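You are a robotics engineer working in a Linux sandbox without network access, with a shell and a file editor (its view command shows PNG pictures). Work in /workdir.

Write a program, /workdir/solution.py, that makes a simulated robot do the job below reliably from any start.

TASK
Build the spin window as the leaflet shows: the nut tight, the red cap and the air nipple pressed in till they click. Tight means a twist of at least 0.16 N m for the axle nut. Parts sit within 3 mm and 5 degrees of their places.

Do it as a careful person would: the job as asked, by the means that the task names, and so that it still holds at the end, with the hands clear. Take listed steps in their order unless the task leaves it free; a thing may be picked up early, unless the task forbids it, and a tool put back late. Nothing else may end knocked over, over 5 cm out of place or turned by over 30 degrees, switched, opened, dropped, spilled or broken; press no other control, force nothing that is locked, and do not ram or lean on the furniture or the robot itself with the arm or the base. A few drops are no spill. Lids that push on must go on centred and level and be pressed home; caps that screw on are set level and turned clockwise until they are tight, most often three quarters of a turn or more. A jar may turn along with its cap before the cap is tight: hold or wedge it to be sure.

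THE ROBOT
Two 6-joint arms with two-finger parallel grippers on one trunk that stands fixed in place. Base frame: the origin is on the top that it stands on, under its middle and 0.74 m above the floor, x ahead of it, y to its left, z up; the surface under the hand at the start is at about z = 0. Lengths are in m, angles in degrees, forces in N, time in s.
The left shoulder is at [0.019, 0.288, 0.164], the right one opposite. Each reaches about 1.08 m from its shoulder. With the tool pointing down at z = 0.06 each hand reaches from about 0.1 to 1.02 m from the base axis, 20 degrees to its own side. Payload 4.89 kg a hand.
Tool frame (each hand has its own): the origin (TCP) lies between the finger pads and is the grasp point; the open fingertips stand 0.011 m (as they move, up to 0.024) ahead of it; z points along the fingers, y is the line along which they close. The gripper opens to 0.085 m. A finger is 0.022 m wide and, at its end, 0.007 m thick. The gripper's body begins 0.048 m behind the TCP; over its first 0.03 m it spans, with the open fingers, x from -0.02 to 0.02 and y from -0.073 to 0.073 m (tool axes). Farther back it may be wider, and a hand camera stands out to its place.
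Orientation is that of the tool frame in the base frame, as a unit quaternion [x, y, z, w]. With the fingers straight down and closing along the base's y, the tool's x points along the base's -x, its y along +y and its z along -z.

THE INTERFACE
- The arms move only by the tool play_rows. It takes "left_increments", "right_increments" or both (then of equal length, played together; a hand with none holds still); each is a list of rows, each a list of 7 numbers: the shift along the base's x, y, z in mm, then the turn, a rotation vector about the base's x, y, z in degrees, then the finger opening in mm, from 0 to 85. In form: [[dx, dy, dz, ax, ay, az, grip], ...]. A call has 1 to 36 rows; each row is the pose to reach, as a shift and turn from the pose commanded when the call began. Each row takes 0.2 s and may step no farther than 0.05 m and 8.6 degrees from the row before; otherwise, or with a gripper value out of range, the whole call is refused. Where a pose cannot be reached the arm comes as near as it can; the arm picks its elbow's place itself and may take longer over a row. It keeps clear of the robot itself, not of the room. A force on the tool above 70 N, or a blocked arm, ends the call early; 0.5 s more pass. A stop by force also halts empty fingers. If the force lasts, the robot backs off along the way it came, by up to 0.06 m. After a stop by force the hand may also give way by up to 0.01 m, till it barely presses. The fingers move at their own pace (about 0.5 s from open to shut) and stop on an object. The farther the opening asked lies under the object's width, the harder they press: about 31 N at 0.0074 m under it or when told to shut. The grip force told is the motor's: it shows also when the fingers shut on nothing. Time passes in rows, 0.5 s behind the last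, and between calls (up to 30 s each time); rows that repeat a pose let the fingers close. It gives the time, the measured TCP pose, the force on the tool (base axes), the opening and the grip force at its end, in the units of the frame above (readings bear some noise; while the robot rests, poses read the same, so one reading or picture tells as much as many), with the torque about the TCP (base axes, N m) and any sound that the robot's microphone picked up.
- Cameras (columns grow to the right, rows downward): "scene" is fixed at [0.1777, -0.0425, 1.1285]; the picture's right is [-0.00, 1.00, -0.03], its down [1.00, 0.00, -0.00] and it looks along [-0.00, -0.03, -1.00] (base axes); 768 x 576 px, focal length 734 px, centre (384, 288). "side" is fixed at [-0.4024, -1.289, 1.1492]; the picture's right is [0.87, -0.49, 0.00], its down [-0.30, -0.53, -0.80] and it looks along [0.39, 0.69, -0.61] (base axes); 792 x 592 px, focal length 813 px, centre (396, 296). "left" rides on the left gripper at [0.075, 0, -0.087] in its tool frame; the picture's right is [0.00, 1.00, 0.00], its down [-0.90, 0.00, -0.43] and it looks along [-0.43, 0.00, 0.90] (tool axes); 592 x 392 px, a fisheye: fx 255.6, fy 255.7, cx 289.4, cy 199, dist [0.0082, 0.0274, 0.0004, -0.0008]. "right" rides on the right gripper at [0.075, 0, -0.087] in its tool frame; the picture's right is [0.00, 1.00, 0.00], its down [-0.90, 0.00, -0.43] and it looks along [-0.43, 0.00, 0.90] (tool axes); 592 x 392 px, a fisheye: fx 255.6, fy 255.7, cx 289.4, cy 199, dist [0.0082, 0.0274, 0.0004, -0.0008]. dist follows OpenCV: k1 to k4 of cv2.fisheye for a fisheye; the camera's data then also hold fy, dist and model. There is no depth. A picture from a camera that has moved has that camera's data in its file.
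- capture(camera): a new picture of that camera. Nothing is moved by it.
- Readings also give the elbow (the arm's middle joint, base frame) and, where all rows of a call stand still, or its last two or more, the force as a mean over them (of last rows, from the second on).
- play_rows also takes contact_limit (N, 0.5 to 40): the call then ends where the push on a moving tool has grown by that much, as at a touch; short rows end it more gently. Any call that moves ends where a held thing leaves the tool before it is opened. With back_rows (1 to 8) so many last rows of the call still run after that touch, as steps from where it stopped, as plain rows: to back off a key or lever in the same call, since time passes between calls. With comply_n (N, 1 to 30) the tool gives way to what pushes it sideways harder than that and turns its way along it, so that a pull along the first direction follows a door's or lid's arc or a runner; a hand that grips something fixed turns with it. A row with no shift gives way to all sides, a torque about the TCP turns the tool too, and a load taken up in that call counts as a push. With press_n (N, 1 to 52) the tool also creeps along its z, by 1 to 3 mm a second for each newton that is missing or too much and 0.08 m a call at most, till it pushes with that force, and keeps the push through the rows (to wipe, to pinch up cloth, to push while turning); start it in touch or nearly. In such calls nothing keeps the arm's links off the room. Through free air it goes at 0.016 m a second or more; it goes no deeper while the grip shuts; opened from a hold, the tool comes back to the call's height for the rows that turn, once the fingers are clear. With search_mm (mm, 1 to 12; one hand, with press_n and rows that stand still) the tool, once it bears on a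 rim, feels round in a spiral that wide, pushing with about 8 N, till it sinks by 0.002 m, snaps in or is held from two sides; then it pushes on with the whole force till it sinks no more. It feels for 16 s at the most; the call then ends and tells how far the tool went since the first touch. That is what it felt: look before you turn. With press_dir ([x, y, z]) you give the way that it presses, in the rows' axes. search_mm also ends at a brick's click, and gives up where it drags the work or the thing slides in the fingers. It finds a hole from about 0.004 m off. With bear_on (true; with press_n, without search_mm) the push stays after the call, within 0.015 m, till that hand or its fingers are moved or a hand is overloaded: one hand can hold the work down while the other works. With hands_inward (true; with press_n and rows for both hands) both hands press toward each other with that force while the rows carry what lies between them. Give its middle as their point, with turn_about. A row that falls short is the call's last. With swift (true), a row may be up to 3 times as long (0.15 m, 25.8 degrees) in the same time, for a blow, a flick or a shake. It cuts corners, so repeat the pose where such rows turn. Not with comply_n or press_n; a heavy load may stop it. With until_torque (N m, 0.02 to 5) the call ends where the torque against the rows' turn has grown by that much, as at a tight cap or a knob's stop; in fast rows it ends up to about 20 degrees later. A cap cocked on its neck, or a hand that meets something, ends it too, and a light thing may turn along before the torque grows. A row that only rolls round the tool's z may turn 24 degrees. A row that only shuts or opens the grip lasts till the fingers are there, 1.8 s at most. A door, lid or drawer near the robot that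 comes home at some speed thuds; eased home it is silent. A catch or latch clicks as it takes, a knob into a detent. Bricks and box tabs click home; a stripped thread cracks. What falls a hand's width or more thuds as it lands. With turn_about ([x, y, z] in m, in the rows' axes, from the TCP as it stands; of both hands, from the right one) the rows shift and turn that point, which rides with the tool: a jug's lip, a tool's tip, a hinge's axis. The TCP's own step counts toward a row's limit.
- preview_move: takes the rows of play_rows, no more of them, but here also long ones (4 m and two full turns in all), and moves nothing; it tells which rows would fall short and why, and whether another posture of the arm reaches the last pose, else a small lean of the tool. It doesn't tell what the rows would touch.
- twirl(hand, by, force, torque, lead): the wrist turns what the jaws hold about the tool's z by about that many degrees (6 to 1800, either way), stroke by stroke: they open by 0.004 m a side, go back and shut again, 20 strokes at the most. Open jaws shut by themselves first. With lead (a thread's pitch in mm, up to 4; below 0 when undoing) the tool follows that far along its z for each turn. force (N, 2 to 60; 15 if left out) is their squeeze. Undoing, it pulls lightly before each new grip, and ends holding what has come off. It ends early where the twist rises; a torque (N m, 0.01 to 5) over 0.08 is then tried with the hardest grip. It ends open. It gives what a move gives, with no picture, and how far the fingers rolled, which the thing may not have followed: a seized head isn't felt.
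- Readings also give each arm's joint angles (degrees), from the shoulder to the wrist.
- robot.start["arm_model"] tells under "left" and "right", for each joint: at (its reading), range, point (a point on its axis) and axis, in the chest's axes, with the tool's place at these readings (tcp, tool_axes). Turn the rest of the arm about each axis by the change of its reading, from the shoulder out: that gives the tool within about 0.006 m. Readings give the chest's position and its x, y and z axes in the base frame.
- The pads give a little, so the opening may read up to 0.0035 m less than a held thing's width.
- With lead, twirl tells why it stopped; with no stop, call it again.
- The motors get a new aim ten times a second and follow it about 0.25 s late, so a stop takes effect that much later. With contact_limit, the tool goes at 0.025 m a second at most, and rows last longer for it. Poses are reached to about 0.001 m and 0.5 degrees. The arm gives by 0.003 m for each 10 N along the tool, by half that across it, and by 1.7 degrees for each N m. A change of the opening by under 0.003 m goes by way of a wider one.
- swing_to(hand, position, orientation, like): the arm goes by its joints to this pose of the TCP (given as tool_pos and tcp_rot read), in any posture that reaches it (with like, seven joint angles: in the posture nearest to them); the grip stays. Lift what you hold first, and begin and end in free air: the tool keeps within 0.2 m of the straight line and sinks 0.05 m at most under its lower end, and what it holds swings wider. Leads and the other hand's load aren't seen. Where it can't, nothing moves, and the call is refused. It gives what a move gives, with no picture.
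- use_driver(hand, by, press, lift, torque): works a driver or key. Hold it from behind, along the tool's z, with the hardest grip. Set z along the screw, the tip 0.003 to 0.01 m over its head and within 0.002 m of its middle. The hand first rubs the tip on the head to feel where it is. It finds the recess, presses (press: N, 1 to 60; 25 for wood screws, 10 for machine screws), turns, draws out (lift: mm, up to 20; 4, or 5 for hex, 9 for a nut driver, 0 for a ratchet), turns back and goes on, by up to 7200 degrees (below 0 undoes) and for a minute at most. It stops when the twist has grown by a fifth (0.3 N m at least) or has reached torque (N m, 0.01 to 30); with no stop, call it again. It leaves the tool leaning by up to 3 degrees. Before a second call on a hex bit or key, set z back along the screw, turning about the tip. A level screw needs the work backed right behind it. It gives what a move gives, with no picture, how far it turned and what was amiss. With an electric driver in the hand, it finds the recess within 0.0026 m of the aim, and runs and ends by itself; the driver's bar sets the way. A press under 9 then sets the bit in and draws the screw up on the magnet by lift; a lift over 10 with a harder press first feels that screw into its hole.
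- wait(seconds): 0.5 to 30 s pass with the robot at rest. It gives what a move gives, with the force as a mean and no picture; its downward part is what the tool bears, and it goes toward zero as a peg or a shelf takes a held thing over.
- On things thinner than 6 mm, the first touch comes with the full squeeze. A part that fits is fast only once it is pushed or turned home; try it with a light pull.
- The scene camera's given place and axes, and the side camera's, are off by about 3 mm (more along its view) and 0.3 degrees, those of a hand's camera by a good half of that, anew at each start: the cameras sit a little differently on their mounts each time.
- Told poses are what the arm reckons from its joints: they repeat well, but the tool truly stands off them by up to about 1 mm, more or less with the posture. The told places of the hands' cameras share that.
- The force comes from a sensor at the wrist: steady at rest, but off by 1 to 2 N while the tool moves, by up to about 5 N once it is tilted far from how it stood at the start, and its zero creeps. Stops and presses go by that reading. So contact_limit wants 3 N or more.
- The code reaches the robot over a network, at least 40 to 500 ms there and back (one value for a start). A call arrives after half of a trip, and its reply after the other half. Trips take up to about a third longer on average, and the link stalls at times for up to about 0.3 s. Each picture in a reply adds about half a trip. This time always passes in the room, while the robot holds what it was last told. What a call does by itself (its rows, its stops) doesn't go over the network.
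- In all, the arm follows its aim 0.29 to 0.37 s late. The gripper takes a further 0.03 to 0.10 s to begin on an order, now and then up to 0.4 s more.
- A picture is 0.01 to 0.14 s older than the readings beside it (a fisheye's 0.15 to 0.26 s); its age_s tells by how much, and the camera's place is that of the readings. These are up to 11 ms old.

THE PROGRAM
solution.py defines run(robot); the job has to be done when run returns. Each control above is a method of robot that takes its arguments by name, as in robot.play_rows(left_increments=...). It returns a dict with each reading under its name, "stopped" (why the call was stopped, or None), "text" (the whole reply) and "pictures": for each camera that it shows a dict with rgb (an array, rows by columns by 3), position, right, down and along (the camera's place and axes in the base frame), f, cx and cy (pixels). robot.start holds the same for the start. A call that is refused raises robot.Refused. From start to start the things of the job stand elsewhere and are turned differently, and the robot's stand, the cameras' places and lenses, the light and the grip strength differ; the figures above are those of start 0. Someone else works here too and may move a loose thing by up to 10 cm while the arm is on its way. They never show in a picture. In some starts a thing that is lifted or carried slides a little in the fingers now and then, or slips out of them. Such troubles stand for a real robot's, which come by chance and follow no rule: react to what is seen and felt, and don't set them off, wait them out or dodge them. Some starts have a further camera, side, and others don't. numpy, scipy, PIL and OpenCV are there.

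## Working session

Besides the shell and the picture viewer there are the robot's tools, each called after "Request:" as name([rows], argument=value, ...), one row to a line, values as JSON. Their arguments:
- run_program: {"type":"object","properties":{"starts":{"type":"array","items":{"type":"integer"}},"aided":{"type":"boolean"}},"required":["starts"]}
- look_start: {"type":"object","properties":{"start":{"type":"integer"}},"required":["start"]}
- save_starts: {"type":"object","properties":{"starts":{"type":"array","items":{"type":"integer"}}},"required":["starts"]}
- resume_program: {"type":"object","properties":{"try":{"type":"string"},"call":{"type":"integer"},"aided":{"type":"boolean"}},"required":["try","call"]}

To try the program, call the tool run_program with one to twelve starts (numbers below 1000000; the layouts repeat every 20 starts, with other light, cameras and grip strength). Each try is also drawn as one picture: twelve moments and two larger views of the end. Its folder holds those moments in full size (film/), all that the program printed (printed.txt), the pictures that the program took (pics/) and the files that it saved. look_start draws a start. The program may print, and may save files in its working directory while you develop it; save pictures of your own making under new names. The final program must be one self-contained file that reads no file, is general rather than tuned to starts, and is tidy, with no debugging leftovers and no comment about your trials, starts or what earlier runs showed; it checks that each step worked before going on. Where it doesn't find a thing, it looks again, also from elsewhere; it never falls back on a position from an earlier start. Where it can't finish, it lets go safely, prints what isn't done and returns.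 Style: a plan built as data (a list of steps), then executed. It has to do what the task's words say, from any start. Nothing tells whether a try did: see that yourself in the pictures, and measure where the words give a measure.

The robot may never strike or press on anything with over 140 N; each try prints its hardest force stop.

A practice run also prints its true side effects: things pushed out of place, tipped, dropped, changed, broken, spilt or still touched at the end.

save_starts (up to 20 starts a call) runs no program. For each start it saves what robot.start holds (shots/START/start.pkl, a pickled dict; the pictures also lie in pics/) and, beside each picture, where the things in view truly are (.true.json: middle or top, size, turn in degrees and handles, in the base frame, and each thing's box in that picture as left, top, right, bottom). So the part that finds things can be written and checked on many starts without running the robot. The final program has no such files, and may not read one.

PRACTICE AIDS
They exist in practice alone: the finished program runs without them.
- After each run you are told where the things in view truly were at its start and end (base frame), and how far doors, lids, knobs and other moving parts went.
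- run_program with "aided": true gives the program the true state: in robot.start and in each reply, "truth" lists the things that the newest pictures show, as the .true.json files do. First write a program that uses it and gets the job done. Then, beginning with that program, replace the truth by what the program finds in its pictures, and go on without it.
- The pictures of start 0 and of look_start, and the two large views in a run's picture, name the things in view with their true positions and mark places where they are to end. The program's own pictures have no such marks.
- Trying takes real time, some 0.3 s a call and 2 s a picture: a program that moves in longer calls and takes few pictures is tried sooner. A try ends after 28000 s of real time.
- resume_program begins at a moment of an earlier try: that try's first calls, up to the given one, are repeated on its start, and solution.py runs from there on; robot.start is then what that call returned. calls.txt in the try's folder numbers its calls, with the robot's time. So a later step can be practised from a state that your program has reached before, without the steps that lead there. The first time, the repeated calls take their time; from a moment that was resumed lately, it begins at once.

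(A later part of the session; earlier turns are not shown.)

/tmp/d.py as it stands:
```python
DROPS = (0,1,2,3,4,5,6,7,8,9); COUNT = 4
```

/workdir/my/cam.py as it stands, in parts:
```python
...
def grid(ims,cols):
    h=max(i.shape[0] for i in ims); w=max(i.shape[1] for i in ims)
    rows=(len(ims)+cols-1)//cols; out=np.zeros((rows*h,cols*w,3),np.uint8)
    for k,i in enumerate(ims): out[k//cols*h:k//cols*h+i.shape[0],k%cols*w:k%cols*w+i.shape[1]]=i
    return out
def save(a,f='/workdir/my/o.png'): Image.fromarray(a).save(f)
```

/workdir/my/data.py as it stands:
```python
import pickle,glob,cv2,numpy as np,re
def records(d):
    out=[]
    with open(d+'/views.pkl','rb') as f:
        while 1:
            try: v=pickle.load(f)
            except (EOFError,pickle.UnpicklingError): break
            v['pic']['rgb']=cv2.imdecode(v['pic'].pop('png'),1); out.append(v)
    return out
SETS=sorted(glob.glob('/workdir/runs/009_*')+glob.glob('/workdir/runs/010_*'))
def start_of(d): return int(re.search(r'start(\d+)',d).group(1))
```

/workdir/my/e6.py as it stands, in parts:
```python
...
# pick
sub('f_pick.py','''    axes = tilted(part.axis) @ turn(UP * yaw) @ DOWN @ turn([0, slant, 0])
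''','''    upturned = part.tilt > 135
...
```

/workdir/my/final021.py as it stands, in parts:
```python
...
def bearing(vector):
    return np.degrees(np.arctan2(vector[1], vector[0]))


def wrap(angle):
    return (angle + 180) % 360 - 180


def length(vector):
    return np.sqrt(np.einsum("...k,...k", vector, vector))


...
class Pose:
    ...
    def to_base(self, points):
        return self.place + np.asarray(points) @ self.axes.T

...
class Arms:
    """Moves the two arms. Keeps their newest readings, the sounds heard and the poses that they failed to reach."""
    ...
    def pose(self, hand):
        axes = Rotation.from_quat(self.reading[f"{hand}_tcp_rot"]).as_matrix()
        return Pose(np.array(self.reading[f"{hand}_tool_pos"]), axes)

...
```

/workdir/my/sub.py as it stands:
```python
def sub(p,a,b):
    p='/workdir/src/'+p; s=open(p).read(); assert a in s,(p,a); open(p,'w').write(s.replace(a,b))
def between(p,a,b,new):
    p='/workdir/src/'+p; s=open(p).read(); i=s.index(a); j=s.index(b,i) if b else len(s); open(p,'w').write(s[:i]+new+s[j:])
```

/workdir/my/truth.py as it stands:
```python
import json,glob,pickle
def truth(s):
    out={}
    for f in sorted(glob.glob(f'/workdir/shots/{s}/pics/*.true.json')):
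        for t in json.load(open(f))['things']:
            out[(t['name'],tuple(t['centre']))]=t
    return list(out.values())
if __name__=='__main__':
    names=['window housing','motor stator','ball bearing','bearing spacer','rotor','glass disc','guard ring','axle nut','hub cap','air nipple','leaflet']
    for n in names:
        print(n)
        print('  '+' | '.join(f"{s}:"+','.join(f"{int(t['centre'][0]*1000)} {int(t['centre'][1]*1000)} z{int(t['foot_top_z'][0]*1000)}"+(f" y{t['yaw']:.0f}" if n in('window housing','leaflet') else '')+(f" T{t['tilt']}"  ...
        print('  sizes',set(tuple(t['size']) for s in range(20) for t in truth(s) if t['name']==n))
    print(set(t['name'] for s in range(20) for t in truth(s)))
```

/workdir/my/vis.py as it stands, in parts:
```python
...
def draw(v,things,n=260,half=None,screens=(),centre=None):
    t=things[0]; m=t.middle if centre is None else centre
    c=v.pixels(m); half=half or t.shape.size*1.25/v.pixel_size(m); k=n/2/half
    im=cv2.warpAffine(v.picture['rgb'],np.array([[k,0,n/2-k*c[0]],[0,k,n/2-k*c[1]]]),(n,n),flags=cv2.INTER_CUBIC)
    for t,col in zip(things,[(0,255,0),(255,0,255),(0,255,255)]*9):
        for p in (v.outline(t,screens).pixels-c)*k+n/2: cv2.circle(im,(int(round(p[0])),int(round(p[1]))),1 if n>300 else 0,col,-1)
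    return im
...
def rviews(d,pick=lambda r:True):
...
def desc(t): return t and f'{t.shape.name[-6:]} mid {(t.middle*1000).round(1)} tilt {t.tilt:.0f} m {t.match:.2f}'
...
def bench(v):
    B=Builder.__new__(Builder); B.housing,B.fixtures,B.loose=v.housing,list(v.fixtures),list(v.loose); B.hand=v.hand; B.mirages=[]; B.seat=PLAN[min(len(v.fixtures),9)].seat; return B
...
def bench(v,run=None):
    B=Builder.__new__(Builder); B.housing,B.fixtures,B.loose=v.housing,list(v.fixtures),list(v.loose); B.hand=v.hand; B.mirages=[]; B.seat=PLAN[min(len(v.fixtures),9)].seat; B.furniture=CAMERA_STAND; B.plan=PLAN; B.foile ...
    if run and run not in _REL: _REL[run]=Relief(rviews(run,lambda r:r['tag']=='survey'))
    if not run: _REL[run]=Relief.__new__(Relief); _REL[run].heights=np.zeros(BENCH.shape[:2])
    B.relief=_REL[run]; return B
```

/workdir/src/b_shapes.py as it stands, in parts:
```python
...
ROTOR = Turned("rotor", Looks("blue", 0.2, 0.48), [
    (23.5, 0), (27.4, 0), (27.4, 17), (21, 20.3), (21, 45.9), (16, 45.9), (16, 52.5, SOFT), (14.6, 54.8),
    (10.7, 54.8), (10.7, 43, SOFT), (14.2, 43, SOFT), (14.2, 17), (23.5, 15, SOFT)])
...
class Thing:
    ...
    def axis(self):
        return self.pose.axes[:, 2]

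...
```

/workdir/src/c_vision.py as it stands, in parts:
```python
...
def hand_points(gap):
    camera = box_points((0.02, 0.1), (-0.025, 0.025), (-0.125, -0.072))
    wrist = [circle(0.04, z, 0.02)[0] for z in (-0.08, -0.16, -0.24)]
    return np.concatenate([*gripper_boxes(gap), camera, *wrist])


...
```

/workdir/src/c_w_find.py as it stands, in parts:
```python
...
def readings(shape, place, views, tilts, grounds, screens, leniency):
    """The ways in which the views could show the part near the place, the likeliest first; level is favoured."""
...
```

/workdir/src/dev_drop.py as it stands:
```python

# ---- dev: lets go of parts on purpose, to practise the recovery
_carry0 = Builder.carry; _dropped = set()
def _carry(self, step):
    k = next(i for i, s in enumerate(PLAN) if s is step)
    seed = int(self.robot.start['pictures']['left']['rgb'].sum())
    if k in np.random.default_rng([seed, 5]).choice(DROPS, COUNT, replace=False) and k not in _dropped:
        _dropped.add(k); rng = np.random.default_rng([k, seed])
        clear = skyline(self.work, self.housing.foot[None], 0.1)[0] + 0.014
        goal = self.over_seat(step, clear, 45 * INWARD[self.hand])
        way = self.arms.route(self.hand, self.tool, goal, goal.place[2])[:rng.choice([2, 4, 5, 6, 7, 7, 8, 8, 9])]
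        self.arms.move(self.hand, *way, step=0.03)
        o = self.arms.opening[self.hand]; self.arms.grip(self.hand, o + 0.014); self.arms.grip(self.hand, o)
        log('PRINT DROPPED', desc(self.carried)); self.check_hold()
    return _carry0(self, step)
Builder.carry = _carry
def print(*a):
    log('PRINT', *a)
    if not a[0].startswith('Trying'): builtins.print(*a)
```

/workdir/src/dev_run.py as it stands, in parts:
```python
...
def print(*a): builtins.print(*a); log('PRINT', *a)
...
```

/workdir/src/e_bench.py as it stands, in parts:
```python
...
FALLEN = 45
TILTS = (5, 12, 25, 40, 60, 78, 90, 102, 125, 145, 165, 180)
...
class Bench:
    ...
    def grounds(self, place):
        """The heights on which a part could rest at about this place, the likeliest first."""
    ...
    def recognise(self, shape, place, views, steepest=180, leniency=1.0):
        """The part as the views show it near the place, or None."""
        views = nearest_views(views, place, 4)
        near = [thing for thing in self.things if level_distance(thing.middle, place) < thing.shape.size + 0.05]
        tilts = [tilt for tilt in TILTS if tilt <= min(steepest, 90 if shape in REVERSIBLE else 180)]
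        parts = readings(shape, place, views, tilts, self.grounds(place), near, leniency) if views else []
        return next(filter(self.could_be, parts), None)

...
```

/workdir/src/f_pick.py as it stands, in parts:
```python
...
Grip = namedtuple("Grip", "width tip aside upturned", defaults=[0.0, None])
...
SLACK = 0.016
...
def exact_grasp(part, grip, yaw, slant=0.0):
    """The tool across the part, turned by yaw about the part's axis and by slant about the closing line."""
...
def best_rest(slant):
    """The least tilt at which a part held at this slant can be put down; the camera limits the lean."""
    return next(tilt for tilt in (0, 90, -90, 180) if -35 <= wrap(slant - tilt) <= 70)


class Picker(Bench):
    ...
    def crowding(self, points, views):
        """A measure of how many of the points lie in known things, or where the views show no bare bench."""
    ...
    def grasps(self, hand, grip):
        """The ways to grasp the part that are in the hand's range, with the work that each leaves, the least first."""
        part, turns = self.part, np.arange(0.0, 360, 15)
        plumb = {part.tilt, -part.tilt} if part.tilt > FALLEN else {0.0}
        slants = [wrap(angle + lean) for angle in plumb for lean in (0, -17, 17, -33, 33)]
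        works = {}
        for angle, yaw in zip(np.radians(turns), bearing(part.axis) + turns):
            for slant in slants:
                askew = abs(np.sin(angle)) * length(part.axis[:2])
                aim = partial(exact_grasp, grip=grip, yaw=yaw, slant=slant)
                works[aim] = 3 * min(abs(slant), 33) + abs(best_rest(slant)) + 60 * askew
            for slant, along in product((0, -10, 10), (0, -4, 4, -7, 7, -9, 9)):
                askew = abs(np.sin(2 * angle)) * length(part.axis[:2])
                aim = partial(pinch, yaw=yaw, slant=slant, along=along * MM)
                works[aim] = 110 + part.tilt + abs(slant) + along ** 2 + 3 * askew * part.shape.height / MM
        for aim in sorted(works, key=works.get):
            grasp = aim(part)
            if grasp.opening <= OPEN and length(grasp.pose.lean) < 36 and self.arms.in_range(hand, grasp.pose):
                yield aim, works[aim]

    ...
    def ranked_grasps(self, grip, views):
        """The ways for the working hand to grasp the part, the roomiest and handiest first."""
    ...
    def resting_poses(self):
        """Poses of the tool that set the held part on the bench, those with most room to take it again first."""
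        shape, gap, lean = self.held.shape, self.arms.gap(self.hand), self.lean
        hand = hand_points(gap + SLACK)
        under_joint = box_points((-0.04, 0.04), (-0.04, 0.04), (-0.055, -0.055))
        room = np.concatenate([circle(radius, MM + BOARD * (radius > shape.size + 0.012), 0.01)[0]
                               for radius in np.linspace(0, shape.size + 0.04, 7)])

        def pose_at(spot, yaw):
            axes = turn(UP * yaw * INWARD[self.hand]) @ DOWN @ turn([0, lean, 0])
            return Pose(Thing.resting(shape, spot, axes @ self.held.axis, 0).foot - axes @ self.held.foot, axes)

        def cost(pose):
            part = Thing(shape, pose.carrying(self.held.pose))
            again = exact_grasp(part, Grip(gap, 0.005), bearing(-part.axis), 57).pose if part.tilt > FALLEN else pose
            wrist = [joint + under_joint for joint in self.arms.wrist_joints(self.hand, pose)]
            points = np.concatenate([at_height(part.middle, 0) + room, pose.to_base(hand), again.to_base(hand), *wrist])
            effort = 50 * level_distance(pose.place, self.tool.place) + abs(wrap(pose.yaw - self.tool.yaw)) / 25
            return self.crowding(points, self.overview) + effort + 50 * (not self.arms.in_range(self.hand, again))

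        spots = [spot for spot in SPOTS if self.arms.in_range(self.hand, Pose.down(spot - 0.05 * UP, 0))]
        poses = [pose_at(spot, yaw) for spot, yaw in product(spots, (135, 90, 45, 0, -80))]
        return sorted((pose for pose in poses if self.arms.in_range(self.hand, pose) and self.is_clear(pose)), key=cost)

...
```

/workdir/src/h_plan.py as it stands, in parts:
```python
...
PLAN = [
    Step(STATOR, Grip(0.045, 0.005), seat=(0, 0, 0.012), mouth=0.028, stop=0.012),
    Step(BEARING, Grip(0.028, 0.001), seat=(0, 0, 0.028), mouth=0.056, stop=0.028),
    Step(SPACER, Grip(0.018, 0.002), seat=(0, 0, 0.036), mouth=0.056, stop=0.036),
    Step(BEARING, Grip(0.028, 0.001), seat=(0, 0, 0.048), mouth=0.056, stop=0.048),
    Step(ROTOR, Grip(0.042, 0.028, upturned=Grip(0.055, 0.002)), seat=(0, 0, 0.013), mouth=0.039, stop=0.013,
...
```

```bash
cd /workdir; grep -h "PRINT\|TRUE rotor\|<update_part\|>put_down" runs/024_start183/log.txt | cut -c1-90 | sed -n 6,22p
cat > /tmp/t.py <<'E'
exec(open('/workdir/my/vis.py').read())
run='024_start183'
V=rviews(run,lambda r:any(t['name']=='rotor' and t['tilt']==103 for t in r['truth'] or [])); print([(v.n,v.tag[-6:]) for v in V]); B=bench(V[0])
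ims=[]
for k in [i for i,v in enumerate(V) if v.tag.endswith('pick')][:3]:
    vs=[v for v in V[:k+1] if 'check' not in v.tag][-4:]
    m=np.array([t for t in vs[-1].truth if t['name']=='rotor'][0]['centre'])
    R=readings(ROTOR,m,vs,TILTS,B.grounds(m),[],1.0); [print('  ',desc(r),r.axis,r.extent) for r in R[:2]]
    ims+=[draw(v,[R[0]],n=240) for v in vs]
save(grid(ims,4))
E
python /tmp/t.py
```

```text
      TRUE rotor [134.0, 96.0, 25.0] [-0.013, 0.062] tilt 103 yaw -137.0
   <update_part rotor foot [161.01  96.13  30.21] tilt 102.9 m 0.66
    <update_part rotor foot [160.93  96.11  30.35] tilt 102.9 m 0.68
PRINT Trying again, as the rotor is not in the fingers.
  >put_down
      TRUE rotor [137.0, 100.0, 25.0] [-0.013, 0.062] tilt 103 yaw -141.0
   <update_part rotor foot [164.35 100.37  30.06] tilt 102.7 m 0.65
    <update_part rotor foot [164.34 100.36  29.97] tilt 102.8 m 0.64
PRINT Trying again, as the rotor has to be put down and taken anew.
  >put_down
      TRUE rotor [140.0, 99.0, 24.0] [-0.015, 0.063] tilt 103 yaw -127.0
   <update_part rotor foot [166.78 100.12  28.95] tilt 102.3 m 0.61
    <update_part rotor foot [166.77 100.04  28.77] tilt 102.3 m 0.60
PRINT Trying again, as the rotor has to be put down and taken anew.
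  >put_down
      TRUE rotor [140.0, 101.0, 24.0] [-0.015, 0.063] tilt 103 yaw -132.0
   <update_part rotor foot [167.43  99.74  29.28] tilt 102.4 m 0.65
[(80, '_round'), (84, '_round'), (88, '_round'), (92, 'k_seat'), (97, 'e/pick'), (110, '_round'), (114, '_round'), (118, '_round'), (122, 'k_seat'), (127, 'e/pick'), (141, '_round'), (145, '_round'), (149, '_round'), (153, 'k_seat'), (158, 'e/pick'), (172, '_round'), (176, '_round'), (180, '_round'), (184, 'k_seat'), (189, 'e/pick')]
   rotor mid [134.2  96.   24.2] tilt 103 m 0.68 [-0.97 -0.   -0.22] 1314
   rotor mid [137.6 100.   23.9] tilt 103 m 0.64 [-0.97 -0.01 -0.22] 1218
   rotor mid [140.   99.1  22.9] tilt 102 m 0.60 [-0.98 -0.03 -0.21] 1131
```

View /workdir/my/o.png

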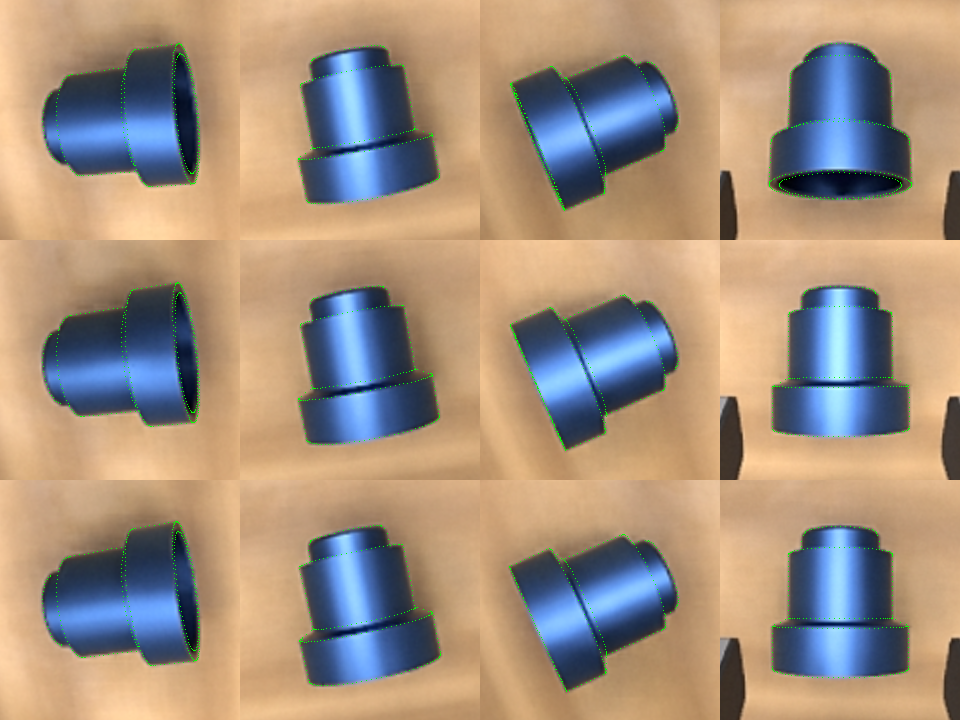

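```bash
cd /workdir; grep -h "#9[3-6] \|#12[3-6] \|#15[4-7] \|#18[5-8] \|#19[0-7] " runs/024_start183/log.txt | cut -c1-130
cat > /tmp/t.py <<'E'
exec(open('/workdir/my/vis.py').read())
run='024_start183'
A=rviews(run); V=[v for v in A if v.n in (80,84,88)]; B=bench(V[0],'023_start183'); B.overview=A[:6]
B.arms=Arms.__new__(Arms); B.arms.base={'left':np.array([.06,.42,0]),'right':np.array([.06,-.42,0])}; B.arms.dead_ends=[]
for ns in ((80,84,88),(110,114,118),(172,176,180)):
  V=[v for v in A if v.n in ns]
  B.part=B.recognise(ROTOR,np.array([.136,.098,.024]),V); print(desc(B.part))
  for aim,work in islice(B.grasps('left',PLAN[4].grip),2):
    g=aim(B.part); print(aim.keywords['yaw'].round(),round(aim.keywords['slant'],1),round(work),B.crowding(g.pose.to_base(hand_points(g.opening)),V+B.overview).round())
  print([(round(a.keywords['yaw']),round(a.keywords['slant'])) for a in B.ranked_grasps(PLAN[4].grip,V)[:4]])
E
python /tmp/t.py
```

```text
  #93 preview every row is in reach 
  #94 t=640.3 play l 2x[0.0, 0.0, 0.0, 0.0, 0.0, 0.0, 58.0]  -> [335.6, -84.5, 139.8] F [-1.0, -0.8, -0.4] Tz 0.01 g 58.5 0.0
  #95 t=644.1 play l 15x[-161.2, 180.7, -40.4, -20.4, 28.7, -67.8, 58.0]  -> [174.1, 96.0, 99.7] F [-2.8, -2.7, 0.9] Tz -0.2 g 58.
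  #96 t=645.3 wait l   -> [174.1, 96.0, 99.7] F [-2.8, -2.7, 1.1] Tz -0.2 g 58.5 0.1
  #123 preview every row is in reach 
  #124 t=702.2 play l 2x[0.0, 0.0, 0.0, 0.0, 0.0, 0.0, 58.0]  -> [336.1, -84.7, 140.0] F [-1.2, -0.7, -0.5] Tz 0.02 g 58.5 0.0
  #125 t=705.6 play l 13x[-184.4, 184.9, -40.7, -10.4, 14.8, -68.7, 58.0]  -> [151.5, 100.3, 99.6] F [-2.4, -1.9, 0.4] Tz -0.07 g 
  #126 t=706.8 wait l   -> [151.4, 100.4, 99.6] F [-2.2, -1.9, 0.2] Tz -0.07 g 58.5 0.1
  #154 preview every row is in reach 
  #155 t=764.4 play l 2x[0.0, 0.0, 0.0, 0.0, 0.0, 0.0, 58.0]  -> [335.6, -85.5, 140.0] F [-1.0, -1.3, -0.6] Tz 0.01 g 58.5 0.1
  #156 t=767.9 play l 13x[-181.6, 185.1, -41.7, -10.6, 14.3, -67.6, 58.0]  -> [153.7, 100.6, 98.7] F [-2.4, -2.2, 0.0] Tz -0.08 g 
  #157 t=769.1 wait l   -> [153.7, 100.7, 98.7] F [-2.5, -2.4, 0.2] Tz -0.08 g 58.5 0.2
  #185 preview every row is in reach 
  #186 t=826.1 play l 2x[0.0, 0.0, 0.0, 0.0, 0.0, 0.0, 58.0]  -> [335.4, -84.3, 140.1] F [-1.1, -1.2, -0.4] Tz 0.01 g 58.5 0.0
  #187 t=830.2 play l 16x[-253.3, 188.2, -41.6, 19.7, -29.1, -70.7, 58.0]  -> [82.2, 103.7, 98.5] F [1.4, -0.9, -1.9] Tz 0.1 g 58.
  #188 t=831.3 wait l   -> [82.4, 103.8, 98.2] F [1.2, -0.7, -2.1] Tz 0.09 g 58.5 0.0
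  #190 t=837.4 play l 1x[3.9, -0.3, -6.0, -0.1, -0.3, -0.1, 58.0]  -> [86.0, 103.6, 92.8] F [1.4, -0.5, -1.8] Tz 0.07 g 58.5 0.0
  #191 t=841.8 play l 18x[36.4, -1.8, -56.3, -0.2, 0.2, -0.1, 58.0] {'contact_limit': 4.0} -> [122.5, 100.9, 36.4] F [1.4, -0.3, -
  #192 t=843.2 play l 2x[0.0, 0.0, 0.0, 0.0, 0.0, 0.0, 34.0]  -> [122.6, 101.0, 36.5] F [1.3, -0.5, -1.9] Tz 0.04 g 40.3 28.5
  #193 t=844.9 play l 4x[0.0, 0.0, 25.0, 0.0, 0.0, 0.0, 34.0]  -> [122.7, 101.8, 61.1] F [1.4, -0.8, -2.9] Tz 0.07 g 40.3 28.3
  #194 preview every row is in reach 
  #195 t=852.7 play l 21x[33.6, -2.7, 6.2, 2.5, 102.4, 1.6, 34.0]  -> [156.0, 99.2, 67.8] F [-4.3, -4.5, 0.1] Tz -0.59 g 40.3 28.7
  #196 t=855.6 play l 11x[0.0, 0.0, -29.1, 0.0, -0.0, -0.0, 34.0] {'contact_limit': 4.0} -> [155.8, 99.1, 42.6] F [-4.6, -4.3, 2.2
  #197 t=857.1 play l 2x[0.0, 0.0, 0.0, 0.0, 0.0, 0.0, 48.3]  -> [155.8, 99.1, 42.6] F [-4.3, -4.3, 0.9] Tz -0.55 g 48.4 0.0
rotor mid [134.3  96.1  24.1] tilt 103 m 0.66
0.0 69.9 99 233.0
-180.0 -102.9 189 0.0
[(0, 136), (0, 120), (0, 103), (0, 86)]
rotor mid [137.6 100.1  24. ] tilt 103 m 0.65
1.0 69.7 99 217.0
-179.0 -102.7 189 0.0
[(1, 120), (1, 136), (1, 103), (1, 86)]
rotor mid [140.7 101.1  23.4] tilt 102 m 0.65
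357.0 69.4 99 23.0
177.0 -102.4 189 0.0
[(357, 69), (357, 119), (357, 135), (357, 102)]
```

```bash
cd /workdir; cat > /tmp/e.py <<'E'
import sys,re; sys.path.insert(0,'/workdir/my')
from sub import *
sub('f_pick.py','<= wrap(slant - tilt) <= 70)','<= wrap(slant - tilt) <= 72)')
sub('f_pick.py','''                askew = abs(np.sin(angle)) * length(part.axis[:2])
                aim = partial(exact_grasp, grip=grip, yaw=yaw, slant=slant)
                works[aim] = 3 * min(abs(slant), 33) + abs(best_rest(slant)) + 60 * askew
''','''                askew, rest = abs(np.sin(angle)) * length(part.axis[:2]), best_rest(slant)
                aim = partial(exact_grasp, grip=grip, yaw=yaw, slant=slant)
                works[aim] = 2.5 * min(abs(slant), 33) + abs(rest) + abs(wrap(slant - rest)) / 2 + 60 * askew
''')
sub('f_pick.py','''            again = exact_grasp(part, Grip(gap, 0.005), bearing(-part.axis), 57).pose if part.tilt > FALLEN else pose
''','''            again = exact_grasp(part, by_its_top, bearing(-part.axis), 57).pose if part.tilt > FALLEN else pose
''')
sub('f_pick.py','''        hand = hand_points(gap + SLACK)
''','''        hand, by_its_top = hand_points(gap + SLACK), Grip(gap, 0.8 * shape.height)
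''')
E
python /tmp/e.py; my/build.sh dev; (cd my; python smoke.py | tail -1; python smoke2.py); echo "DROPS = (0,0,1,2,3,4,4,5,6,7,8,9); COUNT = 5" > /tmp/d.py; my/build.sh dev "src/dev_drop.py /tmp/d.py"
```

```text
1787 solution.py
ok rows 2080 cpu 38
ok 2
1807 solution.py
```

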